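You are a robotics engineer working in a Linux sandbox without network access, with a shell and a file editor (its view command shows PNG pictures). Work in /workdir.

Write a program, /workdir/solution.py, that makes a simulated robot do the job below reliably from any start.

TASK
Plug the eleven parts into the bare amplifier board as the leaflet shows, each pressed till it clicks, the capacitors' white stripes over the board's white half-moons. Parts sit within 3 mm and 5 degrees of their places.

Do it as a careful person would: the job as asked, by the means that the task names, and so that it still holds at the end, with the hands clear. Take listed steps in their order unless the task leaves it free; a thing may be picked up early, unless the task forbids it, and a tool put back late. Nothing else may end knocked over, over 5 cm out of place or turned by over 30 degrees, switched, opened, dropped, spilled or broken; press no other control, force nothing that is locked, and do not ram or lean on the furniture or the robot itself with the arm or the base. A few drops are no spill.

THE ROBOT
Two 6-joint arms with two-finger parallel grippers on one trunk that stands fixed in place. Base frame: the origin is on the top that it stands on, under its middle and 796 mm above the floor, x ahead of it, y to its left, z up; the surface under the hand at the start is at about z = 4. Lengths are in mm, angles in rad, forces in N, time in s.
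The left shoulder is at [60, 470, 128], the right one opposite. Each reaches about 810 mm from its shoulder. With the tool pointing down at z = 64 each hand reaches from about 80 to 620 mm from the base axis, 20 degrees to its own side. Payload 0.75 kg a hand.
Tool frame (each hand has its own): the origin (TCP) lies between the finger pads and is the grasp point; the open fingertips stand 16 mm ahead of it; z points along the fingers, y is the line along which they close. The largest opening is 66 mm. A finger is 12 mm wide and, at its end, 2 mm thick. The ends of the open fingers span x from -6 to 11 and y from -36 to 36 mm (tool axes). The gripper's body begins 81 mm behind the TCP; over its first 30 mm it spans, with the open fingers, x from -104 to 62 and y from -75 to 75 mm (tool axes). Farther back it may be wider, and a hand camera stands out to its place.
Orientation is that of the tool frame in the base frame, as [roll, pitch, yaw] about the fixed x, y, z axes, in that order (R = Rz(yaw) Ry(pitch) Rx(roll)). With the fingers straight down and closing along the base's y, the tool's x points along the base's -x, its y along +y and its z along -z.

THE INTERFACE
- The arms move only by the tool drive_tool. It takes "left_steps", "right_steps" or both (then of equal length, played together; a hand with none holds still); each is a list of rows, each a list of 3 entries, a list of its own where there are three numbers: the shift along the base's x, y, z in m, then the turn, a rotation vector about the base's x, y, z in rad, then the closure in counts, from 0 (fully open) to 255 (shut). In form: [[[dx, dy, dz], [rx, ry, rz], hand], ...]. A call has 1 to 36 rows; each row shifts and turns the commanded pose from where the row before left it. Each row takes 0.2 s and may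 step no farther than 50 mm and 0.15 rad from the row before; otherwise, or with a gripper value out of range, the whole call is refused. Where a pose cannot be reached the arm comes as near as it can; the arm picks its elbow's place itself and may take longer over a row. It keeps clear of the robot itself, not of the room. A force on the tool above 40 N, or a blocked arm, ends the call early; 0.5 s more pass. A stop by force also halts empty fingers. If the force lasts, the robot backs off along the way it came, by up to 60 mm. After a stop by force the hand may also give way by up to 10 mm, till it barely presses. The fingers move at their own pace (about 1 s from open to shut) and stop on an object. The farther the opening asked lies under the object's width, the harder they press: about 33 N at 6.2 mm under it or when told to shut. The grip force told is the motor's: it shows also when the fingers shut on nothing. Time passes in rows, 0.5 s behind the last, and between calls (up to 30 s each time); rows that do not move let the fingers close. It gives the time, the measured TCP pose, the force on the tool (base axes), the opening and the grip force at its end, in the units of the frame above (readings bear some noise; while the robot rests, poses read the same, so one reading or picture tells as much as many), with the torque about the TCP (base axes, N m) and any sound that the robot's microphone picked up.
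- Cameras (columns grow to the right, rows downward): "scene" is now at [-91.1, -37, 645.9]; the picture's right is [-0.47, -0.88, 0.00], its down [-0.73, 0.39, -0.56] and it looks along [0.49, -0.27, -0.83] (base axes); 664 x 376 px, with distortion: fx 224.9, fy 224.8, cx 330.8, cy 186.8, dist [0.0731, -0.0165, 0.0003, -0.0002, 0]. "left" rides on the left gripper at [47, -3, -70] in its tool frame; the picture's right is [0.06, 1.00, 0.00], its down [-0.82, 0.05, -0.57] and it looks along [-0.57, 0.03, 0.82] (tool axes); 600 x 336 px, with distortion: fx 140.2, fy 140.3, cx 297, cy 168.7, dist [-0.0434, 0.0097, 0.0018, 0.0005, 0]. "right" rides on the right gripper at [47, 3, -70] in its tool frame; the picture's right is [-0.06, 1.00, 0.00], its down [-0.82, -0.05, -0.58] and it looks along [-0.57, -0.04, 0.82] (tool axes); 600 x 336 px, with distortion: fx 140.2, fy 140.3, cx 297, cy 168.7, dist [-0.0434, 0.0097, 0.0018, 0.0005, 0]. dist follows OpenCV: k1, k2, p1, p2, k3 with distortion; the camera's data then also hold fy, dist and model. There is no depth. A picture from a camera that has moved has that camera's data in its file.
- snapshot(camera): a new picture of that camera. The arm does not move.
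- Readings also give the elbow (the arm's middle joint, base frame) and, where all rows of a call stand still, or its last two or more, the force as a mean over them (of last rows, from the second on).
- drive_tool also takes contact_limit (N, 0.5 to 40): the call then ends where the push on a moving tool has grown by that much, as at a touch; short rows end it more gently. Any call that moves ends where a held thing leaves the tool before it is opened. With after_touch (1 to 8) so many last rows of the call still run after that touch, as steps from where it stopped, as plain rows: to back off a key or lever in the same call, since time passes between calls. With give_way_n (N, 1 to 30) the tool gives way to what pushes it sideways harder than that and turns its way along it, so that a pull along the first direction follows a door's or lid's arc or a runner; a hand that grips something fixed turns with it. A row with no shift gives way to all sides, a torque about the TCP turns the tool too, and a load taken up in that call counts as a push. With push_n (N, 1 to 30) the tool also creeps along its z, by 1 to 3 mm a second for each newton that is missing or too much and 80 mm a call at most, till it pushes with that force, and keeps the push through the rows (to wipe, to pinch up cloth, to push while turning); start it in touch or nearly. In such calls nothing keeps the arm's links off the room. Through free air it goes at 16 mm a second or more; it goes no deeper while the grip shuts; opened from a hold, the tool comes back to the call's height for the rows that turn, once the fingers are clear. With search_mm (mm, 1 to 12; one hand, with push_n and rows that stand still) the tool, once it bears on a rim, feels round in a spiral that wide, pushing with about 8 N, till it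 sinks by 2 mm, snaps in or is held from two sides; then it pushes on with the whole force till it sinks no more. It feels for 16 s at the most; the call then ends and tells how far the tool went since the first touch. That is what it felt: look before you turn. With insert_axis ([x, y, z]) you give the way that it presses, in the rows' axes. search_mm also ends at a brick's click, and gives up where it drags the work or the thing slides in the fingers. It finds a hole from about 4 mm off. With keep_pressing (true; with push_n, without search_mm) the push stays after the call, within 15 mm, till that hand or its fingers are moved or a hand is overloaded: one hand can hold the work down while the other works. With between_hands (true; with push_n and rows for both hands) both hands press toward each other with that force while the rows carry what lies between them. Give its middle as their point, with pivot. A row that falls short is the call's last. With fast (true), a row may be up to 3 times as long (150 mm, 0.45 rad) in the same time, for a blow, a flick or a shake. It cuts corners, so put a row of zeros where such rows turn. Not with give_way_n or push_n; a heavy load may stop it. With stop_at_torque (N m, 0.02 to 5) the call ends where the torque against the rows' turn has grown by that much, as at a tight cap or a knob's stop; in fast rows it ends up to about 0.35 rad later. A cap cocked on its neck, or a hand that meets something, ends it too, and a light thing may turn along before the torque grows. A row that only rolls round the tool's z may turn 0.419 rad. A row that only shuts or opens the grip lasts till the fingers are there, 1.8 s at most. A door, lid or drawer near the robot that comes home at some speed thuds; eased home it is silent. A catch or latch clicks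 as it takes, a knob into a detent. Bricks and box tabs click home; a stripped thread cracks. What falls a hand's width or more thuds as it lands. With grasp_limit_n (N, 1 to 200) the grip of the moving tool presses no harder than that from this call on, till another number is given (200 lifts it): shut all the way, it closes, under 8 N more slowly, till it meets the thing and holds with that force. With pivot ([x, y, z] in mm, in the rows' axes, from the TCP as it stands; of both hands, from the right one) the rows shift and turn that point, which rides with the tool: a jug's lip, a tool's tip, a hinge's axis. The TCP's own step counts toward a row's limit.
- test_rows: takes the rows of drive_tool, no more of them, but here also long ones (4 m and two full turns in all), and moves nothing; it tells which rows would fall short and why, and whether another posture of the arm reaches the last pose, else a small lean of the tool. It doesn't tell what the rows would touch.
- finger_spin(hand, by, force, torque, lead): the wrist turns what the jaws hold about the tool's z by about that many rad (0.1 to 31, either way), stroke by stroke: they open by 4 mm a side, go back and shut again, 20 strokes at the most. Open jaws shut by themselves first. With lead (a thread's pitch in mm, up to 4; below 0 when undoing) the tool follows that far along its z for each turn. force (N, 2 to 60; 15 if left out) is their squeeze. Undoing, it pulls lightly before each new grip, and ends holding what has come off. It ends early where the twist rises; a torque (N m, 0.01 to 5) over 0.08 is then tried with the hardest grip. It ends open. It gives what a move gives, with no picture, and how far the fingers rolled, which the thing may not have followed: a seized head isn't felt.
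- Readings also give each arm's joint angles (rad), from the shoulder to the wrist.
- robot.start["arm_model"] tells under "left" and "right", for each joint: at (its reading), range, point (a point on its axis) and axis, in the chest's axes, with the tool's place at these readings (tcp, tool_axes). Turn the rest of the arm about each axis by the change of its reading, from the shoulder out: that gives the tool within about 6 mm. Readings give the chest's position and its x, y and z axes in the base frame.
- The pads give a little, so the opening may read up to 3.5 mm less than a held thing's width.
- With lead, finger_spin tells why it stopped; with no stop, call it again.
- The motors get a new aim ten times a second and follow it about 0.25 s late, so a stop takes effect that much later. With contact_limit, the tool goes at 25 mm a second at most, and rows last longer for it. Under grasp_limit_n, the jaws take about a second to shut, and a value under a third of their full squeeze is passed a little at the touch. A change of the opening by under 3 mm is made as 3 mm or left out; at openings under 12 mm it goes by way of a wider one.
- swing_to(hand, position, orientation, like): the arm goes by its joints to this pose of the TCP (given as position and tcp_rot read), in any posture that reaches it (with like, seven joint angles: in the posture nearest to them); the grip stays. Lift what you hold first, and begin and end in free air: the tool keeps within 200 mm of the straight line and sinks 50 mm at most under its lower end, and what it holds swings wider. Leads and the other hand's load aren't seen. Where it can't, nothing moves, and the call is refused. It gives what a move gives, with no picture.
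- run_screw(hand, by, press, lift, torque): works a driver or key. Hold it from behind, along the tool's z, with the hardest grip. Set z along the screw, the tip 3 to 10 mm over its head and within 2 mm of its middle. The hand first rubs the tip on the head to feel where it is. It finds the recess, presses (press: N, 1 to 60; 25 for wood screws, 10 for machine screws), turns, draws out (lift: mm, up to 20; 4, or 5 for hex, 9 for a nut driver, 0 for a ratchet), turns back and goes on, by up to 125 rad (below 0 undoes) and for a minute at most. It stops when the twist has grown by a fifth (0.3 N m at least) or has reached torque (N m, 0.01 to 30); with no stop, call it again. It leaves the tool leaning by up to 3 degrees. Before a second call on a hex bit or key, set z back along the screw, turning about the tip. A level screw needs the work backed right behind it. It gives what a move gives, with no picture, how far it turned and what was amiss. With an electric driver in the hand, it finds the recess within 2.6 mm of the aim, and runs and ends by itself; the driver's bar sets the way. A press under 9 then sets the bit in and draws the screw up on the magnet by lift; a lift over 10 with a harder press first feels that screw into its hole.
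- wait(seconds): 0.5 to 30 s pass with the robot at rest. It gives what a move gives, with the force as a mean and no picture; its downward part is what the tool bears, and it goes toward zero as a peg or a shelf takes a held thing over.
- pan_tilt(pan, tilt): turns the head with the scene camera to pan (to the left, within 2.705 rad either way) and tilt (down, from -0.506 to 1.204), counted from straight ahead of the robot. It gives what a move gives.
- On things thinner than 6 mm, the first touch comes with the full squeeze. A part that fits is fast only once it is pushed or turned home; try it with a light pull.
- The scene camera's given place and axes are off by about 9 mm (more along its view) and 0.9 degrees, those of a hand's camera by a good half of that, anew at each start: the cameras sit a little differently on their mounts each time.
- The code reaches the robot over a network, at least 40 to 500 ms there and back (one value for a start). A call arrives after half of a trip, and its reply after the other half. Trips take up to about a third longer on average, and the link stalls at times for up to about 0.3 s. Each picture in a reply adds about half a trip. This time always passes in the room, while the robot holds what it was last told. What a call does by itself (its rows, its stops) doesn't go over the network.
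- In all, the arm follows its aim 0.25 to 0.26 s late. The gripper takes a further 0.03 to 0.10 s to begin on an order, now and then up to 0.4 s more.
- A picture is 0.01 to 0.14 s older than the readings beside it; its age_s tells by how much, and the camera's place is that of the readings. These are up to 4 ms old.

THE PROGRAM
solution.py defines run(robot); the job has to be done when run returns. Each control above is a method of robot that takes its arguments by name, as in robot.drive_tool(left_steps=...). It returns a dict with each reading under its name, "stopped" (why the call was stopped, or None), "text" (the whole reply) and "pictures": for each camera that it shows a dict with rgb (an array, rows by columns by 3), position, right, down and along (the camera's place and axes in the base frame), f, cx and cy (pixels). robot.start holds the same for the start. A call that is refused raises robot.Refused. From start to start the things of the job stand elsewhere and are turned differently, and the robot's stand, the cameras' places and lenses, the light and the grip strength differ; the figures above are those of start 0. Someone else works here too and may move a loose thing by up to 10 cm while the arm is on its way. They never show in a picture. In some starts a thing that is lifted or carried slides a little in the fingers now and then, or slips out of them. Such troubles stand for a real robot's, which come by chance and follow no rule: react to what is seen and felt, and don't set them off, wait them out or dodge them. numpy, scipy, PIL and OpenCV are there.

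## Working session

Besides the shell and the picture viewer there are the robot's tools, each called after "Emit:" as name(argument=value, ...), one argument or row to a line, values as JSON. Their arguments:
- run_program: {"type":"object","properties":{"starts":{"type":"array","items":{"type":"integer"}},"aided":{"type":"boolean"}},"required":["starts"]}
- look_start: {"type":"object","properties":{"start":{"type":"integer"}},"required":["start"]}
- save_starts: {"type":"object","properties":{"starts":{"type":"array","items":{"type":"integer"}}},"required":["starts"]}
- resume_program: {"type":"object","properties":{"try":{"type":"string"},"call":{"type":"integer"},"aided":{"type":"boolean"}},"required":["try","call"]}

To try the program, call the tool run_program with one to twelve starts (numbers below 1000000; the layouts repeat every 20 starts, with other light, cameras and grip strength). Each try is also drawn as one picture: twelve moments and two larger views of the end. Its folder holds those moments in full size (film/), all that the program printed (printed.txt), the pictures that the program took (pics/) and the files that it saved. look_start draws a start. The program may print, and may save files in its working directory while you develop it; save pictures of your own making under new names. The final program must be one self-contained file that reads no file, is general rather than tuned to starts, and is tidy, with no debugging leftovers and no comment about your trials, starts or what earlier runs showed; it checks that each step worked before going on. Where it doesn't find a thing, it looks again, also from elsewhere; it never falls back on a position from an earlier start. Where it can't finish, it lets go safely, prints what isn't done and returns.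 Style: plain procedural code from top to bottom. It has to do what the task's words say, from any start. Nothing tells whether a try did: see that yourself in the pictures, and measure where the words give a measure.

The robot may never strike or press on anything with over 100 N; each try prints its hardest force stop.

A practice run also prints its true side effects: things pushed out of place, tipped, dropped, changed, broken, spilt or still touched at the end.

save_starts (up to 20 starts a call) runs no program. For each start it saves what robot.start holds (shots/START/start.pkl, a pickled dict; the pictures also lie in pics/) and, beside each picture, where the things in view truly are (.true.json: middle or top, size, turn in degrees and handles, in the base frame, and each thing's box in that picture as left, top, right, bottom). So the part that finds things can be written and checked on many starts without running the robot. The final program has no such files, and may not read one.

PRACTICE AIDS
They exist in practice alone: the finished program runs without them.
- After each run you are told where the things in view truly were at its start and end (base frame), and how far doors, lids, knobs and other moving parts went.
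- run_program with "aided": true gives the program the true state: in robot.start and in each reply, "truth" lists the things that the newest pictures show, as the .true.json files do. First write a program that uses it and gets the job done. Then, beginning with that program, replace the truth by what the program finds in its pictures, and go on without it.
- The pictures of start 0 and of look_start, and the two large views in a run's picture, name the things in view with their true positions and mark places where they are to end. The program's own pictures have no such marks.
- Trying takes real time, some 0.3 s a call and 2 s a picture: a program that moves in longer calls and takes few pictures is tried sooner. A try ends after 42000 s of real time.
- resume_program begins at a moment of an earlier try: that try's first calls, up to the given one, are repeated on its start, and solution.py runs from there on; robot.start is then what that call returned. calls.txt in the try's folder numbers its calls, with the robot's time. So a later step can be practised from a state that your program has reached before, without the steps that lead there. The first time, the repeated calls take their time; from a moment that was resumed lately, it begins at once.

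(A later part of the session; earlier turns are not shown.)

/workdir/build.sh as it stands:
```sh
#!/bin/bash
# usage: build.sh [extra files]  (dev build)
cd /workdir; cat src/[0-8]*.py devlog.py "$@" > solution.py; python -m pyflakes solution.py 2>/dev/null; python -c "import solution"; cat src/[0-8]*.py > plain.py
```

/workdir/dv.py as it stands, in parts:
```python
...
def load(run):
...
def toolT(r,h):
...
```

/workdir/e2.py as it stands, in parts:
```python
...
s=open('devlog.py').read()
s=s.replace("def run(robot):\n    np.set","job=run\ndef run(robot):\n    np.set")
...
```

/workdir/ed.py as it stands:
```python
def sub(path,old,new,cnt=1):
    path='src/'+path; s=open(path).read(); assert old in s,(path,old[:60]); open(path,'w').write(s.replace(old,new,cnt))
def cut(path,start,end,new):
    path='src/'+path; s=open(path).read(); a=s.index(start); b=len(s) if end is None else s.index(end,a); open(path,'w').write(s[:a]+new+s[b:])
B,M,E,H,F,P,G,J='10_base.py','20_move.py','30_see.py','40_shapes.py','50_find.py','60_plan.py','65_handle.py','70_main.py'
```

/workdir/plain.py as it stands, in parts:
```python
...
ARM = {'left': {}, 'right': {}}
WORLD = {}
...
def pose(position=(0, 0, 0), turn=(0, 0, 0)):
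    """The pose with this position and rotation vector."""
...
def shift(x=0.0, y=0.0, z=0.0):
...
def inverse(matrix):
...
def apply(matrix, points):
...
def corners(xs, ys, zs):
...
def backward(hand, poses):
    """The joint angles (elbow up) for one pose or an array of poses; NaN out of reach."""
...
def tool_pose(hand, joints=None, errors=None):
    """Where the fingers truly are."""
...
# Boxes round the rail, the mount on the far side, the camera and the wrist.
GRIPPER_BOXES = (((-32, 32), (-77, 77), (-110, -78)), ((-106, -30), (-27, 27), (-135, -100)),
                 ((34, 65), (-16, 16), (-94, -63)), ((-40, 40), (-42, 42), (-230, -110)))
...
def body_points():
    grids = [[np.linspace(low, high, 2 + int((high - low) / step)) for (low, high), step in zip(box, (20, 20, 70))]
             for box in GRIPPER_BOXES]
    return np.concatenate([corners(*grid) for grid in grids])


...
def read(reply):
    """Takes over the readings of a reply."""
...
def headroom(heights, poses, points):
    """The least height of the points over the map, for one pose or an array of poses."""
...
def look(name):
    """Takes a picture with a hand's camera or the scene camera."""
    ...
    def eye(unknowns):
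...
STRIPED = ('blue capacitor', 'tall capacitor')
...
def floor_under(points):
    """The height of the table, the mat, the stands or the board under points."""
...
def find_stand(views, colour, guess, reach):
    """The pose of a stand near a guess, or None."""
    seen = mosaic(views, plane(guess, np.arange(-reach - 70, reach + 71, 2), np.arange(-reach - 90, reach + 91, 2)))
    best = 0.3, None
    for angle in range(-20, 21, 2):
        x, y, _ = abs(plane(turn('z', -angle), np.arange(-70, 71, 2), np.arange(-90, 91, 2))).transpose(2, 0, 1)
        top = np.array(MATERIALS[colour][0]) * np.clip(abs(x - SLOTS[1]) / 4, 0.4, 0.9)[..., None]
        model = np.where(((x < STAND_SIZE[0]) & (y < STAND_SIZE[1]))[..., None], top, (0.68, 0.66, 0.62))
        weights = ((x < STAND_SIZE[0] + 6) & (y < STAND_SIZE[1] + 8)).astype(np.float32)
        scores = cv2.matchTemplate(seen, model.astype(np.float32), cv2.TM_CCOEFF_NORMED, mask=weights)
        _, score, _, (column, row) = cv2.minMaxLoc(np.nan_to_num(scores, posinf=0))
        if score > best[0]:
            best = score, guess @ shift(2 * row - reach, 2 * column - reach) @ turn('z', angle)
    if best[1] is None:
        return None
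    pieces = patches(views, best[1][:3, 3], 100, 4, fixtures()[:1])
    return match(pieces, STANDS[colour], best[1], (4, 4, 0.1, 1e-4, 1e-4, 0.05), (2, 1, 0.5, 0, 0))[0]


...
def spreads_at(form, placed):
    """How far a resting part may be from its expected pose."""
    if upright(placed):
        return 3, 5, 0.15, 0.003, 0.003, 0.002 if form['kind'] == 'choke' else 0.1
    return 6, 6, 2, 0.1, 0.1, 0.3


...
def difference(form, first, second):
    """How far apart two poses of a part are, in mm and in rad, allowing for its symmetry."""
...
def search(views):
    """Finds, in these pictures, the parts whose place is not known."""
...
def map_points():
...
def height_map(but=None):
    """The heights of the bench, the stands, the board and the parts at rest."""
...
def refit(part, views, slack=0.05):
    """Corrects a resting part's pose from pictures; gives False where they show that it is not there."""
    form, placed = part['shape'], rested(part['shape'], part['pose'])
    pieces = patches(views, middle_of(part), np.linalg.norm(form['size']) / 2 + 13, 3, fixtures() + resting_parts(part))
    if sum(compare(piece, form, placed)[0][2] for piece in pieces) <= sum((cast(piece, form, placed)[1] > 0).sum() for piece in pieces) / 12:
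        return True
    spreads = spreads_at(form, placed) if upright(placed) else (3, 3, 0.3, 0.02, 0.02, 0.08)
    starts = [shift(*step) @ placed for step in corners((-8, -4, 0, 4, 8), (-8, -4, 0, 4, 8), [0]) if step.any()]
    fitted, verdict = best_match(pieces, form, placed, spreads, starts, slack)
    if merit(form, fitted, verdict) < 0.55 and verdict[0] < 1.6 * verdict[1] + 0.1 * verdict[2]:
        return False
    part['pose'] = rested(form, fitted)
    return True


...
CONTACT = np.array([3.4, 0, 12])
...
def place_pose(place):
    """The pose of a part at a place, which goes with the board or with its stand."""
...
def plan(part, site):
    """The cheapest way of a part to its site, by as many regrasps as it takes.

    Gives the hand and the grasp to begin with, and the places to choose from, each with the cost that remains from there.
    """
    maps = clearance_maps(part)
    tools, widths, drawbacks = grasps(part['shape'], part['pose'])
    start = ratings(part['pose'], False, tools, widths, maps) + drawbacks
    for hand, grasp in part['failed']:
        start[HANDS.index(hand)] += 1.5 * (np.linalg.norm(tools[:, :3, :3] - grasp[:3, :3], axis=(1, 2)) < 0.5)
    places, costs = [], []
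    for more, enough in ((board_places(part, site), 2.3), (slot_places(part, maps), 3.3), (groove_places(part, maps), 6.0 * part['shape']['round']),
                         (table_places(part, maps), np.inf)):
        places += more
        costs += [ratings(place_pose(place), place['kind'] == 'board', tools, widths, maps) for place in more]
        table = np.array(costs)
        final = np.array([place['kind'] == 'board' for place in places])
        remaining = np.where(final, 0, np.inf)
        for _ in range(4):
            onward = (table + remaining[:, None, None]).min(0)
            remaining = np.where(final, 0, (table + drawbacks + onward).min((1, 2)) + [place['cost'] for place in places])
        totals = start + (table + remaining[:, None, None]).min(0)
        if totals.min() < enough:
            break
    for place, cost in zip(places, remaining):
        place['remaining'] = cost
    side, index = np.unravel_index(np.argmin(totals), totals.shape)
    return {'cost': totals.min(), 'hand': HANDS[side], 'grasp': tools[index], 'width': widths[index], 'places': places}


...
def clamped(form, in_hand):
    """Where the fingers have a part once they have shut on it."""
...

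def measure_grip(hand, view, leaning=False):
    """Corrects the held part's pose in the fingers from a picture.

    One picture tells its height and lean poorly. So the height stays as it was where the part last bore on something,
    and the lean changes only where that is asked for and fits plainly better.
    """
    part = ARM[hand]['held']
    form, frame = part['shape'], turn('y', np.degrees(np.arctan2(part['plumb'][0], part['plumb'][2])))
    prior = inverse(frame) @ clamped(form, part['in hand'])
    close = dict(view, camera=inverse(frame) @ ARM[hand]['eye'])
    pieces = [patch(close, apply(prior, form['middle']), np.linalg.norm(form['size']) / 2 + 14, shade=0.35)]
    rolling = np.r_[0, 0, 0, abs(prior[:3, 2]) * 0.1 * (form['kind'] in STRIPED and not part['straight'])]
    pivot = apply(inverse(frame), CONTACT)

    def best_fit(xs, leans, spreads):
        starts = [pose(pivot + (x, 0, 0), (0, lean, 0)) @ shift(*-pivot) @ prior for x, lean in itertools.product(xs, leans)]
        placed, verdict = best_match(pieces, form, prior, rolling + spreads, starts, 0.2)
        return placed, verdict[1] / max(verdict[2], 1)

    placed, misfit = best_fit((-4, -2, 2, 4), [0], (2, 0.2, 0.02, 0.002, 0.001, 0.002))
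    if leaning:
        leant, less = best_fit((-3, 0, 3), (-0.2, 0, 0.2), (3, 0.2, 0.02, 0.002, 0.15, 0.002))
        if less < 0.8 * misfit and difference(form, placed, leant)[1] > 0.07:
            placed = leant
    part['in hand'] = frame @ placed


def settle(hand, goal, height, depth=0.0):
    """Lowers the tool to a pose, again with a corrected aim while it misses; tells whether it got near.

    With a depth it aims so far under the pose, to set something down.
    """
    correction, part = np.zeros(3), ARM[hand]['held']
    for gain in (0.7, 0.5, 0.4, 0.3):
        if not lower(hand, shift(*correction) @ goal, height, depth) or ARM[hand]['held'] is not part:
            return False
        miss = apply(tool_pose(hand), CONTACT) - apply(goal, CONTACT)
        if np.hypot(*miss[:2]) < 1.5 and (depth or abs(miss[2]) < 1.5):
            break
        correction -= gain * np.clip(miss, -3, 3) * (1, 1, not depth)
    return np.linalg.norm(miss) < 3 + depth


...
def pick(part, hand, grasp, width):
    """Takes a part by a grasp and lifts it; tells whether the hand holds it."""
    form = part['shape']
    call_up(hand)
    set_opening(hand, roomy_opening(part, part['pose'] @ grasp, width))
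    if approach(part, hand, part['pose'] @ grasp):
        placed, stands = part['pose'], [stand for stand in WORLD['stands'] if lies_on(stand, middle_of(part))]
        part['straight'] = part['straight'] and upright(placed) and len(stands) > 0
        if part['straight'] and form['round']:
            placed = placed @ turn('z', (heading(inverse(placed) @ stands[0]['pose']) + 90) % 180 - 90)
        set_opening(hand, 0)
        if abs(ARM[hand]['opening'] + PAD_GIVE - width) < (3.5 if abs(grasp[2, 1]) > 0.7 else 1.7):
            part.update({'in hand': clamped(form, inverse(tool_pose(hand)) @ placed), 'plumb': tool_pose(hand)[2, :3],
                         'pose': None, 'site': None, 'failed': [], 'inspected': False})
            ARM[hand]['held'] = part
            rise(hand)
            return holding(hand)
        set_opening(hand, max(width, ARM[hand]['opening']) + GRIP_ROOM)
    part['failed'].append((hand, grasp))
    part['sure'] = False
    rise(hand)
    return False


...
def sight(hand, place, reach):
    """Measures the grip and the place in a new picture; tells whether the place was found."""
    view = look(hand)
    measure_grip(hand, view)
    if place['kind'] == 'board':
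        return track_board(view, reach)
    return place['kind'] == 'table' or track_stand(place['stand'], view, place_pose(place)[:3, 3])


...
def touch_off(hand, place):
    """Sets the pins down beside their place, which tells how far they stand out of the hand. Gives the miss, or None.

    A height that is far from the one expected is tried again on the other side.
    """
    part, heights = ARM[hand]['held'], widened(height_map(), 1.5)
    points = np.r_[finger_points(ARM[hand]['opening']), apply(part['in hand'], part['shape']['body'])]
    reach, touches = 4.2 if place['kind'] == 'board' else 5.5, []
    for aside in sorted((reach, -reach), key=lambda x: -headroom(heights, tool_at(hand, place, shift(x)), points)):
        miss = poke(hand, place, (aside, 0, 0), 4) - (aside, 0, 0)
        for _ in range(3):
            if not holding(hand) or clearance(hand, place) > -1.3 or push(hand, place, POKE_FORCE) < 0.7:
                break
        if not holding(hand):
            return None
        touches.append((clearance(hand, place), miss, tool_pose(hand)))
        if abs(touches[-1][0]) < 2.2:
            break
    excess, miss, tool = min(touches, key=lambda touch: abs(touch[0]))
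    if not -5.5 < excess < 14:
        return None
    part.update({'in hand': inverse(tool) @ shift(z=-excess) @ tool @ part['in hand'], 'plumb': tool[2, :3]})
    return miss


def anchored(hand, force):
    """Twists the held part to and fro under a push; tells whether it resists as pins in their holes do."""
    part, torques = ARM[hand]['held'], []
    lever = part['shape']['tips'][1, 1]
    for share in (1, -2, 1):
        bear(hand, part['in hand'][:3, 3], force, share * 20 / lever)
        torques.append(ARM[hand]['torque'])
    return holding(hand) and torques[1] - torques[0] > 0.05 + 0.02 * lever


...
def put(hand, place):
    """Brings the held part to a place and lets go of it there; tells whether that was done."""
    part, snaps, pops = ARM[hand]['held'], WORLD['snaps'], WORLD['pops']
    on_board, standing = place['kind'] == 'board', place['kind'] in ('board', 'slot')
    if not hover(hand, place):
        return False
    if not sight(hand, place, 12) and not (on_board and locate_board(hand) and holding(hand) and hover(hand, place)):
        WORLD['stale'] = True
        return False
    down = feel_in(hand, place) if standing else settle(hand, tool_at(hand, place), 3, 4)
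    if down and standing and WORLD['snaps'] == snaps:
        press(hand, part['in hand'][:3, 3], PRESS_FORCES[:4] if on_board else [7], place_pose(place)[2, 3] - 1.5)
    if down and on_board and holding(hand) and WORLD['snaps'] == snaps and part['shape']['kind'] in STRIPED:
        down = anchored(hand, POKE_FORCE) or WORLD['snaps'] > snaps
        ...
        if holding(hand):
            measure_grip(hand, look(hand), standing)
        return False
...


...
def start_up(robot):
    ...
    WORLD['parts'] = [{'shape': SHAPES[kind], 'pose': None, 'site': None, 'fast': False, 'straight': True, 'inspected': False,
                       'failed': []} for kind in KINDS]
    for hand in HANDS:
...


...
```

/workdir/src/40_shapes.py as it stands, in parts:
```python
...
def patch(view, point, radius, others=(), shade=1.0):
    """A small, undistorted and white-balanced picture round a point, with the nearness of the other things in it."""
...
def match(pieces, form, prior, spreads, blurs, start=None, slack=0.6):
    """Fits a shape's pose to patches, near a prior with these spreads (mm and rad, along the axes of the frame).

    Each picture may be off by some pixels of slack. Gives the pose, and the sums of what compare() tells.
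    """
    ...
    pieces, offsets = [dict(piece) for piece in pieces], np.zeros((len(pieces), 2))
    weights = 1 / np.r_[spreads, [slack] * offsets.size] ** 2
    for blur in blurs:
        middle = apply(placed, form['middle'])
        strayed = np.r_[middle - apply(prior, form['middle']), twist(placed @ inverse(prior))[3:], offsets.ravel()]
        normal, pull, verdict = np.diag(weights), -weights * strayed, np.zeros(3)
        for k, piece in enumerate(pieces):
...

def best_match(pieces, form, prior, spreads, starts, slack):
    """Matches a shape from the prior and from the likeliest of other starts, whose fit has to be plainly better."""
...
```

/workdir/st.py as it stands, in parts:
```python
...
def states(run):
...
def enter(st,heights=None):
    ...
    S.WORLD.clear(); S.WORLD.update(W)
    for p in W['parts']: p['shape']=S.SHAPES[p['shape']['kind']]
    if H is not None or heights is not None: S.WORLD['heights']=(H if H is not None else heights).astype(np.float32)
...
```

View /workdir/k5.png

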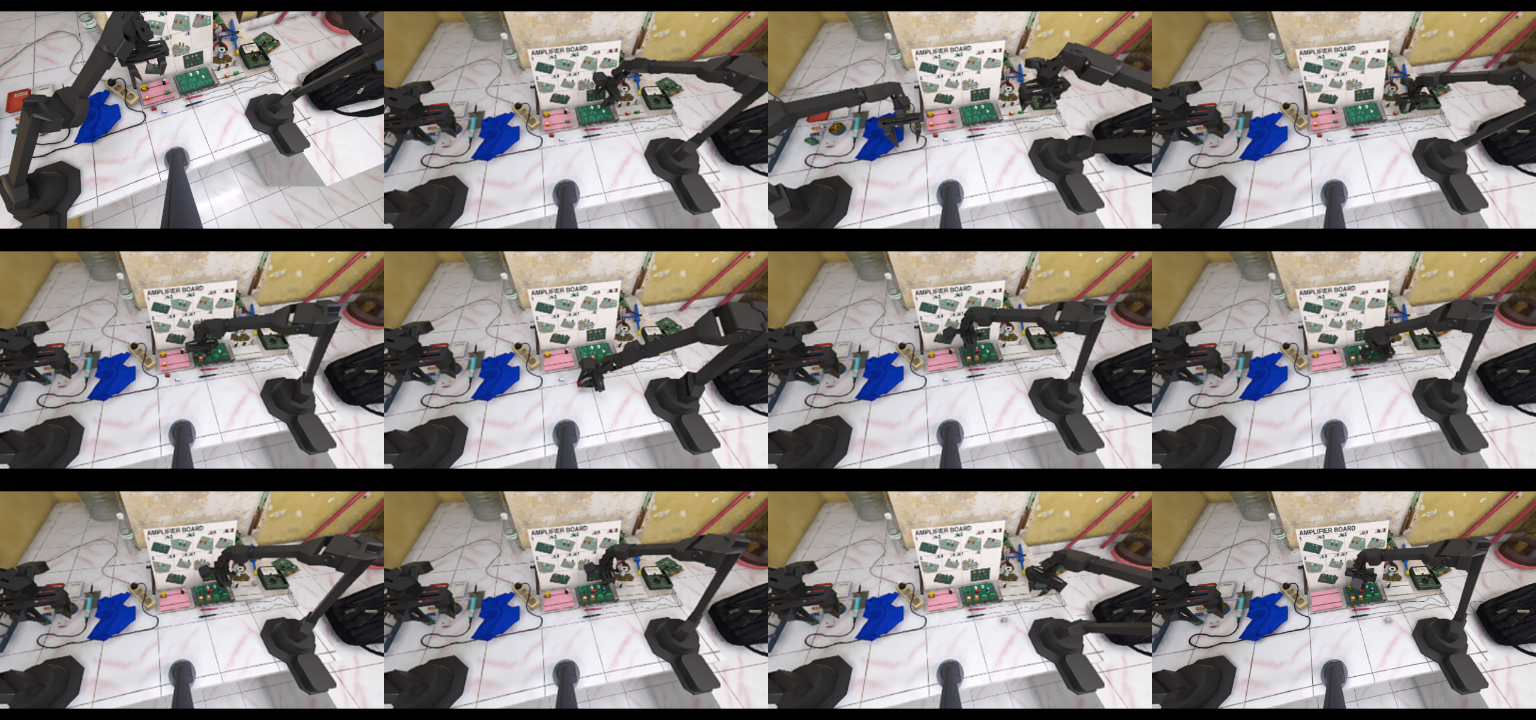

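```bash
cd /workdir && cat > m4.py <<'EOF'
from st import *
from dv import toolT
import glob,sys
def readings(run):
    out={}; i=0
    with open(f'runs/{run}/log.pkl','rb') as f:
        while True:
            try: n,k,o=pickle.load(f)
            except EOFError: return out
            i+=1
            if 'left_position' in o and n!='snapshot':
                h='left' if ('left_steps' in k or k.get('hand')=='left') else 'right'; out[i]=(h,S.backward(h,toolT(o,h)),o[h+'_force'])
for d in sorted(glob.glob('runs/014_*')):
    run=d[5:]; ST=states(run); R=readings(run); k=0; cur=None
    for n,(h,q,F) in R.items():
        ks=[j for j,s in enumerate(ST) if s[1]<=n and s[3].get('stands')]
        if not ks: continue
        if ks[-1]!=cur:
            cur=ks[-1]; enter(ST[cur]); S.WORLD['heights']=S.floor_under(S.map_points()).astype(np.float32) if k%20==0 or 'base' not in dir() else base; base=S.WORLD['heights']; hm=S.height_map(); k+=1
        T=S.tool_pose(h,q)
        if T[2,0]<0.3: continue
        z0=next((z for z in range(-125,-70,1) if S.headroom(hm,T,S.corners(np.linspace(-104,-62,15),np.linspace(-21,21,8),[z]))<0),None)
        if z0 is not None: print(run[-3:],n,h,'tilt %.0f'%np.degrees(np.arcsin(T[2,0])),'touch at',z0,F)
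    del base
EOF
python m4.py | head -80
```

```text
100 178 left tilt 31 touch at -73 [-0.3, -0.9, 0.9]
100 179 left tilt 31 touch at -74 [-1.1, 1.8, 4.6]
100 242 left tilt 45 touch at -83 [-0.5, -1.5, 2.0]
100 243 left tilt 45 touch at -84 [-1.0, 1.9, 3.2]
100 264 right tilt 46 touch at -80 [1.0, -0.9, 1.0]
100 265 right tilt 46 touch at -85 [0.7, 0.4, 1.6]
100 266 right tilt 45 touch at -83 [0.5, 0.5, 2.2]
100 267 right tilt 45 touch at -84 [1.1, 1.2, 1.7]
100 417 right tilt 46 touch at -74 [1.3, 1.5, 3.8]
100 418 right tilt 46 touch at -74 [-0.2, 1.0, 12.8]
100 420 right tilt 46 touch at -74 [0.2, 0.4, 2.7]
100 421 right tilt 46 touch at -75 [1.5, 3.0, 11.0]
100 423 right tilt 46 touch at -76 [1.5, 0.3, 1.0]
100 424 right tilt 46 touch at -80 [0.1, 0.5, 1.2]
100 425 right tilt 46 touch at -81 [1.5, 2.0, 6.6]
100 426 right tilt 46 touch at -81 [0.2, 0.8, 7.8]
100 427 right tilt 46 touch at -82 [-0.8, -0.7, -0.5]
100 428 right tilt 46 touch at -81 [-0.2, -0.8, -0.1]
103 179 right tilt 44 touch at -80 [-0.5, -0.5, 3.0]
103 180 right tilt 44 touch at -80 [-1.4, -3.2, 4.3]
103 208 right tilt 45 touch at -83 [0.4, -1.1, 5.1]
103 209 right tilt 45 touch at -82 [0.7, 0.7, 6.8]
103 210 right tilt 45 touch at -83 [-2.5, -4.4, 5.4]
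103 344 right tilt 45 touch at -85 [-2.3, -2.2, 0.6]
103 345 right tilt 44 touch at -92 [-1.5, -2.1, 7.8]
103 346 right tilt 44 touch at -91 [-1.0, -0.9, 11.3]
103 347 right tilt 44 touch at -92 [0.3, -1.1, 11.2]
103 348 right tilt 44 touch at -92 [-0.4, -2.7, 15.1]
103 349 right tilt 45 touch at -91 [-1.1, -2.9, 9.5]
103 350 right tilt 44 touch at -93 [-0.6, -3.1, 11.4]
103 352 right tilt 45 touch at -93 [-2.4, -3.7, 13.7]
103 353 right tilt 45 touch at -93 [-0.4, -1.2, 12.3]
103 354 right tilt 45 touch at -89 [-1.8, -2.5, 11.8]
103 355 right tilt 44 touch at -89 [-1.0, -1.8, 12.2]
103 356 right tilt 44 touch at -88 [0.0, -2.8, 12.9]
103 357 right tilt 44 touch at -88 [-1.6, -2.6, 12.3]
103 358 right tilt 45 touch at -92 [-2.2, -2.1, 12.6]
103 359 right tilt 45 touch at -92 [1.1, -1.7, 12.9]
103 360 right tilt 45 touch at -92 [-3.0, -5.2, 12.9]
103 361 right tilt 44 touch at -92 [-1.4, -3.6, 14.6]
103 362 right tilt 44 touch at -96 [-6.1, -5.1, 16.7]
103 363 right tilt 44 touch at -97 [-0.9, -1.5, 12.2]
103 364 right tilt 45 touch at -92 [-1.4, -3.5, 12.1]
103 365 right tilt 44 touch at -92 [-0.4, -3.5, 12.4]
103 366 right tilt 45 touch at -72 [0.3, -0.3, -2.0]
103 380 right tilt 45 touch at -74 [1.5, -0.5, 2.2]
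103 381 right tilt 45 touch at -75 [0.9, 0.0, 1.4]
103 382 right tilt 45 touch at -75 [0.4, 0.2, -1.9]
103 383 right tilt 45 touch at -75 [2.4, 1.1, -1.5]
105 298 right tilt 44 touch at -77 [1.0, 1.2, 2.2]
105 299 right tilt 44 touch at -82 [0.8, 0.1, 8.0]
105 300 right tilt 44 touch at -82 [-0.2, 1.9, 13.7]
105 301 right tilt 44 touch at -84 [-0.4, -0.5, 1.8]
105 302 right tilt 44 touch at -85 [0.9, 0.6, 9.5]
105 303 right tilt 44 touch at -85 [2.0, 1.7, 13.8]
105 305 right tilt 44 touch at -87 [1.3, -0.4, 1.8]
105 306 right tilt 45 touch at -92 [1.3, -0.7, 2.5]
105 307 right tilt 45 touch at -92 [1.2, 0.6, 7.7]
105 308 right tilt 45 touch at -92 [0.4, 0.6, -0.7]
105 309 right tilt 45 touch at -92 [0.6, 0.6, -0.1]
105 310 right tilt 45 touch at -71 [-0.3, -0.1, -2.8]
105 312 right tilt 45 touch at -71 [-0.5, -1.0, -2.9]
109 439 right tilt 45 touch at -73 [0.3, -0.2, 1.8]
109 440 right tilt 45 touch at -77 [0.3, 0.1, 1.4]
109 441 right tilt 45 touch at -78 [0.1, 1.3, 9.3]
109 442 right tilt 45 touch at -72 [0.4, 0.5, 1.6]
109 443 right tilt 45 touch at -77 [0.4, 0.7, 1.5]
109 444 right tilt 45 touch at -78 [1.8, -0.1, 7.3]
109 445 right tilt 45 touch at -78 [1.7, 2.0, 9.9]
109 447 right tilt 45 touch at -77 [-0.3, -0.4, 1.6]
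109 448 right tilt 45 touch at -81 [0.8, 0.8, 0.8]
109 449 right tilt 45 touch at -81 [0.4, 0.6, 2.1]
109 450 right tilt 45 touch at -81 [-0.5, 0.9, 6.7]
109 451 right tilt 45 touch at -81 [-1.7, 0.3, 0.3]
109 452 right tilt 45 touch at -81 [-0.6, -1.1, -1.0]
111 522 right tilt 46 touch at -75 [0.3, 0.8, 2.6]
111 523 right tilt 46 touch at -77 [0.3, 1.1, 1.4]
111 524 right tilt 46 touch at -78 [-0.2, 2.2, 12.1]
111 525 right tilt 46 touch at -72 [1.2, 1.1, 1.7]
111 526 right tilt 46 touch at -76 [0.7, 1.3, 1.4]
```

```bash
cd /workdir && for s in 100 103 104 105 109 110 111 114 115 116 118 119; do grep -E "> pick|refit|measure_grip|> put" runs/014_start$s/trace.txt | awk -v s=$s '
/> pick/{on=($0~/\]\/(8|9)[0-9]\//  && $0 ~/\]\/(135|134|45|44|46)\/[-0-9]+ [0-9.]+$/); if(on){split($5,a,"@"); printf "\n%s %s %s %s|", s,$1,a[1],($0~/ left /?"l":"r")}; c=0; next}
on&&/refit/&&c==0{match($0,/TR d\[[^]]*\]/); r=substr($0,RSTART+4,RLENGTH-4); next}
on&&/measure_grip/&&c<3{if(c==0)printf "%s",r; c++; match($0,/None \[[^]]*\]/); g=substr($0,RSTART+5,RLENGTH-5); match($0,/TR d\[[^]]*\]/); printf " | %s>%s",g,substr($0,RSTART+4,RLENGTH-4)}'; done | sed -E 's/ +/ /g; s/\[ /[/g; s/ \]/]/g; s/-0\.([] ])/0\1/g; s/([0-9])\.([] ])/\1\2/g'
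```

```text
100 258 film r|[-0.3 -0.1 2.5] | [0.1 0 0.1]>[0.1 0.2 1.7] | [-0.1 0 -0.1]>[-1.2 1.3 0.8] | [0.8 0.1 -0.8]>[-1.3 0.5 0.6]
100 401 blue r|[0.8 -2.7 1.4] | [-0.7 0.1 0.7]>[1.7 -3.7 1.8] | [-0.2 0 0.2]>[-0.8 1.6 5.2] | [-1.5 0 -1.5]>[-0.5 0.2 0.8]
103 202 film r|[0.2 0.9 1.5] | [0.4 0 0.4]>[0.7 1 2.9] | [-0.1 0 -0.1]>[-1 -0.5 0.8] | [0.2 0.1 -0.2]>[-0.7 -0.2 1.1]
103 331 blue r|[-1.6 1.4 0.6] | [-1.7 -0.1 1.7]>[-1 3.4 1.3] | [0.1 0.1 -0.1]>[-0.9 1.3 4.3] | [-0.2 -0.1 -0.2]>[-0.5 0.6 2.1]
104 127 termi l|[-0.6 -1.4 1.3] | [-0.6 0 0.6]>[-0.3 -0.5 0.9] | [0.2 0 -0.2]>[-2.2 -0.1 1.9] | [-0.5 0 -0.5]>[-1.1 -0.2 0.6]
104 383 film l|[-1.1 -2.4 2.1] | [-0.9 0 0.9]>[0.2 -1.6 2.3] | [0.2 0 -0.2]>[-1.6 -0.9 2.5] | [-0.6 0 -0.6]>[-1.1 -0.2 0.4]
104 489 blue r|
104 527 blue r|
104 562 blue r|
104 573 blue l|[-3.4 -2.4 1.2] | [-0.5 0 0.5]>[-3.7 -4.3 1.5] | [-0.2 0 0.2]>[-2.8 -1.5 3.6] | [-0.8 0 -0.8]>[-2.6 -0.6 0.3]
104 689 trans r|[0.7 -0.1 -0.7] | [-0.7 0 0.8]>[-1.3 -0.1 -0.2] | [0.4 -0.1 -0.4]>[-0.2 0.5 0.5] | [0 0.1 0]>[-0.5 0 0]
105 284 blue r|[-4.3 2 1.1] | [-1.1 0 1.1]>[-4.1 3.2 1.9] | [-0.1 0 0.1]>[-2.7 1.1 4] | [-0.8 0.1 -0.8]>[-3.1 0.2 0.8]
105 440 tall l|[0.4 0.5 2.3] | [-0.8 0.1 0.9]>[-0.2 1.4 2.2] | [0.1 0 -0.1]>[-0.3 -1.1 3.5] | [-0.9 0 -0.9]>[0.3 -0.1 1.8]
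109 127 termi r|[2.9 -0.8 0.2] | [-0.8 0 0.8]>[3.1 -1.6 0.4] | [0.1 0 -0.1]>[-3 -0.1 3] | [-0.8 0 -0.8]>[-1.9 -0.1 0.3]
109 238 relay r|[3.1 -1.4 1.5] | [-0.9 -0.1 0.9]>[4 -2.3 1.3] | [0.1 -0.1 -0.1]>[-3.2 0.3 4.5] | [-1.1 0 -1.1]>[-1.8 -0.2 0.5]
109 423 blue r|[1.5 -4.2 0.8] | [-0.9 -0.1 0.9]>[1.5 -4.2 1.2] | [-0.3 0 0.3]>[-1.4 1.5 4.8] | [-1.5 0.1 -1.5]>[-1.8 -0.4 0.7]
110 214 film r|
110 268 film r|[3.5 1.1 0.1] | [-1 -0.1 0.9]>[4.3 0.5 0.6] | [0.1 0.1 -0.1]>[-3.3 0.2 3.4] | [-0.6 0 -0.6]>[-2.1 0.6 0.7]
111 181 relay r|[9 1.3 1] | [-0.4 -0.1 0.4]>[8.9 1.5 1.1] | [0.1 0 -0.1]>[-6.2 -0.6 2] | [-0.5 0 -0.5]>[-5.3 -0.5 0.6]
111 508 blue r|[5.7 -2.9 1.4] | [-1.3 -0.1 1.4]>[6.5 -5.4 2.2] | [-0.2 0 0.2]>[-6.5 3.2 5.7] | [-1.6 0.1 -1.7]>[-7.2 0.3 0.9]
111 750 tall l|
115 126 termi r|[1.1 -4.1 0.8] | [-0.9 0 0.9]>[0.4 -3.9 1.7] | [0 0 0]>[0.2 -0.2 3.9] | [-1 0 -0.9]>[1.6 -1.1 0.9]
115 614 tall r|
116 205 film l|[1.3 -0.9 0.5] | [-0.6 0 0.6]>[1.4 0.5 0] | [0.2 0 -0.3]>[-1.1 -1 1.8] | [-0.5 -0.1 -0.5]>[-0.8 -0.7 1.1]
116 310 blue r|[-0.4 -2.6 0.5] | [-3.7 -0.1 4.1]>[-0.5 -7.6 1.6] | [-0.1 0 0.1]>[0 2.3 7.8] | [0.2 0 -0.2]>[0.6 3 7.1]
118 308 blue l|[-2.8 -1.9 2.1] | [-2 0 2.1]>[-3.6 -4.3 2.5] | [-1.7 0.1 1.8]>[-3.3 -0.5 5.1] | [-1.3 0 -1.3]>[-1 -0.1 1]
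118 545 tall r|[1.4 -2.6 0.8] | [0 0 0]>[1.5 -2.6 0.7] | [-0.2 0 0.2]>[0.2 0.1 2] | [-0.6 0.2 -0.6]>[0.8 -0.2 0.9]
119 103 termi r|[-2.2 -0.4 0.2] | [-1.1 -0.1 1.1]>[-3.5 -0.7 0] | [-1.4 0 1.5]>[0.3 -0.7 3.8] | [-0.9 0.1 -0.9]>[1.9 -1 0.1]
119 297 blue r|[0.7 0.7 1.3] | [-0.8 -0.1 0.8]>[0.9 1.9 1.1] | [0.1 0 -0.1]>[1 0.2 2.2] | [-0.4 0.1 -0.4]>[0.4 0.1 1]
```

```bash
cd /workdir && cat > a1.py <<'EOF'
import re,glob,sys
for d in sorted(glob.glob('runs/%s_*'%sys.argv[1])):
    L=open(d+'/trace.txt').read().split('\n'); kind=''
    for i,l in enumerate(L):
        if '> pick' in l: kind=l.split()[4][:5]
        if '- anchored' in l:
            mz=[float(x.split('Mz')[1]) for x in L[i-5:i] if 'Mz' in x][-3:]; yaw=[float(x.split('yaw')[1].split()[0]) for x in L[i-5:i] if 'Mz' in x][-3:]
            dz=sum(float(re.search(r'moved \[(.*?)\]',x)[1].split()[2]) for x in [y for y in L[i-5:i] if 'Mz' in y][-3:])
            z=[re.search(r' z (\S+)',x)[1] for x in L[:i] if '- poke' in x][-1]
            nxt=next((x for x in L[i+1:] if '- poke' in x or 'snap' in x or '< put' in x or 'press_on_top' in x),'')
            after=[x for x in L[i+1:i+25] if 'snap' in x or '- poke' in x or 'press_on_top' in x or '< put = False' in x][:2]
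            print(d[-3:],l.split()[0],kind,l.split()[5],'z',z,'dz %.1f'%dz,'diff %.2f'%(mz[1]-mz[0]),'dyaw %.1f'%(yaw[1]-yaw[0]),l.split('=')[1],[('snap' if 'snap' in x else 'poke' if 'poke' in x else 'TOP' if 'top' in x else 'FAIL') for x in after][:2 if after and 'top' in after[0] else 1])
EOF
python a1.py 014 | sort -k3,3 -s | awk '{$1=$1};1'
```

```text
103 445 blue 15 z 5.4 dz -2.6 diff 0.17 dyaw -10.7 True ['TOP', 'snap']
103 452 blue 10 z 5.4 dz -1.7 diff 0.20 dyaw -10.5 True ['TOP', 'snap']
104 640 blue 15 z 5.4 dz -5.0 diff 0.19 dyaw -10.5 True ['TOP', 'snap']
104 647 blue 10 z 5.4 dz 0.1 diff 0.31 dyaw -9.9 True ['TOP', 'snap']
105 345 blue 15 z 5.2 dz -8.3 diff 0.05 dyaw -11.1 False ['poke']
109 526 blue 10 z 3.9 dz 0.0 diff 0.21 dyaw -10.0 True ['TOP', 'snap']
119 362 blue 15 z 5.1 dz -5.7 diff 0.13 dyaw -10.8 True ['TOP', 'snap']
119 365 blue 10 z 5.1 dz -2.1 diff 0.19 dyaw -10.9 True ['TOP', 'snap']
100 305 film 15 z 5.0 dz -1.8 diff 0.49 dyaw 358.2 True ['snap']
103 249 film 15 z 5.0 dz -1.2 diff 0.52 dyaw -2.1 True ['snap']
105 205 film 15 z 3.8 dz -1.3 diff 0.53 dyaw -2.3 True ['snap']
111 257 film 15 z 5.0 dz -0.4 diff 0.64 dyaw -2.3 True ['snap']
119 235 film 15 z 5.0 dz -1.1 diff 0.48 dyaw -2.1 True ['snap']
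100 155 relay 15 z 4.6 dz -1.2 diff 0.57 dyaw -3.5 True ['snap']
100 224 relay 15 z 4.6 dz -0.7 diff 0.55 dyaw -3.4 True ['snap']
104 231 relay 15 z 4.4 dz -0.5 diff 0.63 dyaw -3.7 True ['snap']
105 178 relay 15 z 4.7 dz -3.8 diff 0.60 dyaw -3.8 True ['poke']
109 208 relay 15 z 4.7 dz -2.2 diff 0.54 dyaw -3.6 True ['snap']
109 290 relay 15 z 4.8 dz -3.3 diff 0.56 dyaw -3.6 True ['poke']
110 142 relay 15 z 3.7 dz -1.1 diff 0.60 dyaw 356.7 True ['snap']
111 150 relay 15 z 4.5 dz -1.8 diff 0.59 dyaw -3.6 True ['snap']
111 228 relay 15 z 4.7 dz -3.5 diff 0.58 dyaw -3.5 True ['poke']
114 146 relay 15 z 4.5 dz -1.0 diff 0.55 dyaw -3.6 True ['snap']
114 176 relay 15 z 4.8 dz -1.2 diff 0.66 dyaw -3.5 True ['snap']
115 200 relay 15 z 4.8 dz -0.5 diff 0.62 dyaw -3.3 True ['snap']
115 236 relay 15 z 4.2 dz -3.7 diff 0.65 dyaw -3.6 True ['poke']
116 141 relay 15 z 4.3 dz -2.9 diff 0.59 dyaw -3.5 True ['poke']
118 150 relay 15 z 5.2 dz -1.1 diff 0.58 dyaw -3.7 True ['snap']
118 179 relay 15 z 4.8 dz -4.3 diff 0.60 dyaw -3.7 True ['poke']
119 178 relay 15 z 4.6 dz -0.7 diff 0.61 dyaw -3.6 True ['snap']
100 553 tall 15 z 4.4 dz -1.7 diff 0.24 dyaw -7.1 True ['snap']
103 748 tall 15 z 4.7 dz -1.8 diff 0.25 dyaw -6.9 True ['snap']
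104 761 tall 15 z 4.6 dz -2.2 diff 0.23 dyaw -6.7 True ['TOP', 'snap']
104 766 tall 10 z 4.6 dz -0.4 diff 0.41 dyaw -6.4 True ['TOP', 'snap']
111 656 tall 15 z 4.2 dz -0.4 diff 0.13 dyaw -7.1 False ['FAIL']
111 665 tall 10 z 4.2 dz -0.9 diff 0.14 dyaw -7.4 False ['FAIL']
115 447 tall 10 z 3.9 dz 0.3 diff 0.55 dyaw -5.6 True ['TOP', 'snap']
116 516 tall 15 z 4.4 dz -2.9 diff 0.25 dyaw -7.1 True ['TOP', 'snap']
116 524 tall 10 z 4.4 dz -0.1 diff 0.37 dyaw -7.0 True ['TOP', 'snap']
119 506 tall 15 z 5.0 dz -3.8 diff 0.14 dyaw -7.1 False ['TOP', 'snap']
119 512 tall 10 z 5.0 dz -0.6 diff 0.25 dyaw -7.0 True ['TOP', 'snap']
```

```bash
cd /workdir && cat > p7.py <<'EOF'
from ed import *
sub(B,"((-106, -30), (-27, 27), (-135, -100))","((-106, -30), (-25, 25), (-135, -92))")
sub(B,"""    grids = [[np.linspace(low, high, 2 + int((high - low) / step)) for (low, high), step in zip(box, (20, 20, 70))]
             for box in GRIPPER_BOXES]
""","""    grids = [[np.linspace(low, high, 2 + int((high - low) / step)) for (low, high), step in zip(box, (pitch, pitch, 70))]
             for box, pitch in zip(GRIPPER_BOXES, (20, 11, 11, 28))]
""")
sub(H,'''    """Fits a shape's pose to patches, near a prior with these spreads (mm and rad, along the axes of the frame).

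    Each picture''','''    """Fits a shape's pose to patches, near a prior. The rows of spreads are the ways in which it may stray (mm and rad).

    Each picture''')
sub(H,"    weights = 1 / np.r_[spreads, [slack] * offsets.size] ** 2\n","    weights = np.eye(6 + offsets.size) / slack**2\n    weights[:6, :6] = np.linalg.inv(spreads.T @ spreads)\n")
sub(H,"np.diag(weights), -weights * strayed,","weights.copy(), -weights @ strayed,")
sub(F,"(4, 4, 0.1, 1e-4, 1e-4, 0.05)","np.diag((4, 4, 0.1, 1e-4, 1e-4, 0.05))")
sub(F,"""        return 3, 5, 0.15, 0.003, 0.003, 0.002 if form['kind'] == 'choke' else 0.1
    return 6, 6, 2, 0.1, 0.1, 0.3""","""        return np.diag((3, 5, 0.15, 0.003, 0.003, 0.002 if form['kind'] == 'choke' else 0.1))
    return np.diag((6, 6, 2, 0.1, 0.1, 0.3))""")
sub(F,"else (3, 3, 0.3, 0.02, 0.02, 0.08)","else np.diag((3, 3, 0.3, 0.02, 0.02, 0.08))")
cut(G,"def measure_grip","def settle",'''def measure_grip(hand, view, slides=(-4, -2, 2, 4), leaning=False):
    """Corrects the held part's pose in the fingers from a picture, trying also whether it has slid by so much.

    One picture tells its distance and lean poorly. So it keeps its place along the part's plumb, which is the line of sight
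    till the part has borne on something, and its lean changes only where that is asked for and fits plainly better.
    """
    part = ARM[hand]['held']
    form, prior, across = part['shape'], clamped(part['shape'], part['in hand']), np.cross((0, 1, 0), part['plumb'])
    close = dict(view, camera=ARM[hand]['eye'])
    pieces = [patch(close, apply(prior, form['middle']), np.linalg.norm(form['size']) / 2 + 14, shade=0.35)]
    rolling = prior[:3, 2] * 0.1 * (form['kind'] in STRIPED and not part['straight'])

    def best_fit(slides, leans, sliding, tilting):
        starts = [pose(CONTACT + slide * across, (0, lean, 0)) @ shift(*-CONTACT) @ prior
                  for slide, lean in itertools.product(slides, leans)]
        spreads = np.r_[np.diag((0.02, 0.2, 0.02, 0.002, tilting, 0.002)), [(*sliding * across, 0, 0, 0), (0, 0, 0, *rolling)]]
        placed, verdict = best_match(pieces, form, prior, spreads, starts, 0.2)
        return placed, verdict[1] / max(verdict[2], 1)

    placed, misfit = best_fit(slides, [0], 2, 0.001)
    if leaning:
        leant, less = best_fit((-3, 0, 3), (-0.2, 0, 0.2), 3, 0.15)
        if less < 0.8 * misfit and difference(form, placed, leant)[1] > 0.07:
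            placed = leant
    part['in hand'] = placed


''')
sub(G,"""            part.update({'in hand': clamped(form, inverse(tool_pose(hand)) @ placed), 'plumb': tool_pose(hand)[2, :3],
""","""            sight_line = CONTACT - ARM[hand]['eye'][:3, 3]
            part.update({'in hand': clamped(form, inverse(tool_pose(hand)) @ placed), 'plumb': sight_line / np.linalg.norm(sight_line),
""")
sub(G,"    measure_grip(hand, view)\n","    measure_grip(hand, view, [slide for slide in (-4, -2, 2, 4) if abs(slide) < reach])\n")
sub(G,"measure_grip(hand, look(hand), standing)","measure_grip(hand, look(hand), leaning=standing)")
sub(G,"""    excess, miss, tool = min(touches, key=lambda touch: abs(touch[0]))
    if not -5.5 < excess < 14:""","""    excess, miss, tool = min(touches, key=lambda touch: abs(touch[0]))
    if not (-11 if abs(touches[0][0] - touches[-1][0]) < 1 else -5.5) < excess < 14:""")
sub(G,"> 0.05 + 0.02 * lever","> 0.021 * lever")
EOF
python p7.py && ./build.sh && cat q4.py && ./tq.sh 014_start111 330 440 "inspect|plan|> put|refit"
```

```text
from st import *
import sys,time
run=sys.argv[1]; ST=states(run); H=[s for s in ST if s[0]=='fill' and s[1]<=int(sys.argv[2])][-1][4]
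st=[s for s in ST if s[1]>=int(sys.argv[2]) and s[0]=='pick'][0]; newrun(); enter(st,H); print(st[0],st[1])
part=[p for p in S.WORLD['parts'] if p['shape']['kind'].startswith(sys.argv[3]) and not p['fast'] and p['pose'] is not None][-1]
site=[i for i,s in enumerate(S.SITES) if s[0]==part['shape']['kind']][-1]
t=time.time(); w=S.plan(part,site); print(w['cost'],w['hand'],time.time()-t)
maps=S.clearance_maps(part); tools,widths,dr=S.grasps(part['shape'],part['pose'])
def show(T,h,g,board): 
    X=(T@tools[g])[None]; j=S.joints_for(S.HANDS[h],X)[0]
    return '%s z%s j%s awk %.2f crowd %.2f'%(S.HANDS[h],X[0,:3,2].round(1),j.round(1),S.awkwardness(S.HANDS[h],X)[0],S.crowding(X,widths[g:g+1],maps)[0])
tab=np.array([S.ratings(S.place_pose(p),p['kind']=='board',tools,widths,maps) for p in w['places']]); rem=np.array([p['remaining'] for p in w['places']])
T=part['pose']; here=S.ratings(T,False,tools,widths,maps)
for k in ('slot','groove','table'):
    m=np.array([p['kind']==k for p in w['places']])
    if m.any(): print(k,[(here+dr+tab[m]+rem[m,None,None])[:,h].min().round(2) for h in (0,1)])
for _ in range(4):
    tot=here+dr+tab+rem[:,None,None]; p,h,g=np.unravel_index(np.argmin(tot),tot.shape); P=w['places'][p]; T2=S.place_pose(P)
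    print('%.2f dr %.2f pick'%(tot.min(),dr[g]),show(T,h,g,0),'\n      ->',P['kind'],T2[:3,3].round(0),show(T2,h,g,0)); T=T2; here=tab[p]
    if P['kind']=='board': break
339 inspect blue @T[328.3 46.6 21.8]/89/2 = None blue @T[328.3 46.6 21.8]/89/2 merit 1.02
339 plan blue @T[328.3 46.6 21.8]/89/2 6 = plan(4.10 left w13) 
342 refit True [0.2 -0.1 -0.2] [0.8 -0.3 1]TR d[3 0.9 1.5] yaw 78 (-8) tilt 90/89 g2.20 m0.59
344 refit True [-0.3 -0.2 -0.1] [0.1 -0.4 -0.3]TR d[3.2 1.2 1.6] yaw 78 (-8) tilt 90/89 g1.82 m0.44
348 > put left grooveT[323 158.3 22.8]/89/-177
364 inspect blue @T[324.9 157.1 21.2]/89/-177 = None blue @T[324.9 157.1 21.2]/89/-177 merit 1.11
364 plan blue @T[324.9 157.1 21.2]/89/-177 6 = plan(4.17 left w13) 
367 refit True [-0.3 -0.3 0] [0.2 -0.4 1]TR d[4.8 0.6 2] yaw 87 (1) tilt 90/90 g2.52 m0.46
369 refit True [-0.1 -0.2 0] [0.6 -0.6 0.1]TR d[4.9 0.8 2.1] yaw 87 (1) tilt 90/91 g2.07 m0.44
373 > put left grooveT[324.5 158.5 22.8]/89/-178
389 inspect blue @T[325.2 159.6 21.2]/89/-177 = None blue @T[325.2 159.6 21.2]/89/-177 merit 1.05
389 plan blue @T[325.2 159.6 21.2]/89/-177 6 = plan(4.18 left w13) 
392 refit True [-0.2 -0.1 0] [0.5 0 -0.4]TR d[5.6 0.9 1.9] yaw 88 (1) tilt 90/90 g2.60 m0.39
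394 refit True [0.1 -0.5 0.1] [0.8 -0.7 -0.4]TR d[5.6 1.4 2] yaw 89 (1) tilt 90/91 g2.13 m0.46
398 > put left grooveT[325 158.5 22.8]/89/-178
412 inspect blue @T[324 159.5 21.2]/90/-177 = None blue @T[324 159.5 21.2]/90/-177 merit 1.03
412 plan blue @T[324 159.5 21.2]/90/-177 6 = plan(4.15 left w13) 
415 refit True [-0.3 -0.6 -0.1] [-0.2 -0.2 0.7]TR d[4.7 1.5 2.1] yaw 88 (1) tilt 90/91 g2.57 m0.42
417 refit True [-0.1 0 0] [0 -0.5 -0.6]TR d[4.9 1.5 2.1] yaw 88 (1) tilt 90/91 g2.03 m0.48
421 > put left grooveT[324.5 158.5 22.8]/89/-178
434 inspect blue @T[324.4 158.7 21.5]/92/-177 = None blue @T[324.4 158.7 21.5]/92/-177 merit 1.01
434 plan blue @T[324.4 158.7 21.5]/92/-177 6 = plan(4.14 left w13) 
437 refit True [0.1 -0.5 -0.1] [-0.5 -0.5 -0.2]TR d[5.1 1.2 1.9] yaw 88 (1) tilt 90/92 g2.59 m0.36
439 refit True [0.1 -0.2 -0.1] [-0.4 0.2 -0.5]TR d[5 1.4 2] yaw 89 (1) tilt 90/91 g2.08 m0.45
```

```bash
cd /workdir && cat > p8.py <<'EOF'
from ed import *
sub(P,"""        places += more
""","""        for place in more:
            place['cost'] += sum(np.less(difference(part['shape'], place_pose(place), old), (20, 0.4)).all() for old in part['visited'])
        places += more
""")
sub(G,"            ARM[hand]['held'] = part\n","            part['visited'].append(placed)\n            ARM[hand]['held'] = part\n")
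sub(J,"'failed': []} for kind","'failed': [], 'visited': []} for kind")
EOF
python p8.py && sed -i "s/    for p in W\['parts'\]: p\['shape'\]=S.SHAPES\[p\['shape'\]\['kind'\]\]/    for p in W['parts']: p['shape']=S.SHAPES[p['shape']['kind']]; p.setdefault('visited',[])/" st.py && ./build.sh && python q4.py 014_start111 364 blue; ls shots; cat q1.py
```

```text
pick 364
4.337303606975726 left 4.1278462409973145
slot [np.float64(6.95), np.float64(5.48)]
groove [np.float64(4.34), np.float64(5.66)]
4.34 dr 0.04 pick left z[ 0. -0. -1.] j[-0.9  0.4  1.7 -0.   1.   0.7] awk 0.00 crowd 0.10 
      -> groove [324. 158.  23.] left z[-0. -0. -1.] j[-0.9  0.4  1.7 -0.   1.   0.7] awk 0.00 crowd 0.00
3.09 dr 0.04 pick right z[-0.   0.7 -0.7] j[ 1.   0.8  1.1  0.7  0.7 -0.9] awk 0.03 crowd 0.10 
      -> slot [ 339. -359.   16.] right z[ 0.1 -0.7 -0.7] j[ 0.8  0.3  2.1 -0.7  1.4 -0.5] awk 0.01 crowd 0.25
1.05 dr 0.01 pick right z[ 0. -0. -1.] j[ 0.4  0.   2.2 -0.   1.   1.8] awk 0.03 crowd 0.00 
      -> board [ 364. -135.   26.] right z[-0.  0. -1.] j[ 0.8  0.4  1.6 -0.   1.2 -0.8] awk 0.01 crowd 0.00
0
1
10
11
12
13
14
15
16
17
18
19
2
3
4
5
6
7
8
9
from st import *
import sys
run=sys.argv[1]; ST=states(run); H=[s for s in ST if s[0]=='fill' and s[1]<=int(sys.argv[2])][-1][4]
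st=[s for s in ST if s[1]>=int(sys.argv[2])][0]; newrun(); enter(st,H); print(st[0],st[1])
part=[p for p in S.WORLD['parts'] if p['shape']['kind'].startswith(sys.argv[3]) and not p['fast']][-1]
print(part['pose'][:3],S.WORLD['leaflet'][:3,3],S.WORLD['board'][:3,3],[s['pose'][:3,3] for s in S.WORLD['stands']])
maps=S.clearance_maps(part); tools,widths,dr=S.grasps(part['shape'],part['pose']); T=part['pose']@tools
lean=np.degrees(np.arccos(np.clip(-T[:,2,2],-1,1))); ok=(lean<54)&(abs(T[:,2,1])<.42)
for h in S.HANDS:
    a=ok&np.isfinite(S.awkwardness(h,T)); b=a&(S.headroom(maps[3],T,S.BODY_POINTS)>3)
    f=np.array([S.headroom(maps[-3],T[i],S.finger_points(widths[i]+6)) for i in np.flatnonzero(b)]); print(h,ok.sum(),a.sum(),b.sum(),np.sort(f)[-5:])
    for i in np.flatnonzero(b)[np.argsort(-f)[:3]]: print('  z',T[i,:3,2],'y',T[i,:3,1],widths[i],[S.headroom(maps[m],T[i],S.finger_points(widths[i]+6)).round(1) for m in (-3,-1.5,0,1.5)])
r,c=S.cells(S.middle_of(part)).astype(int); print(maps[0][r+14:r-12:-2,c+16:c-17:-2].round(0).astype(int))
```

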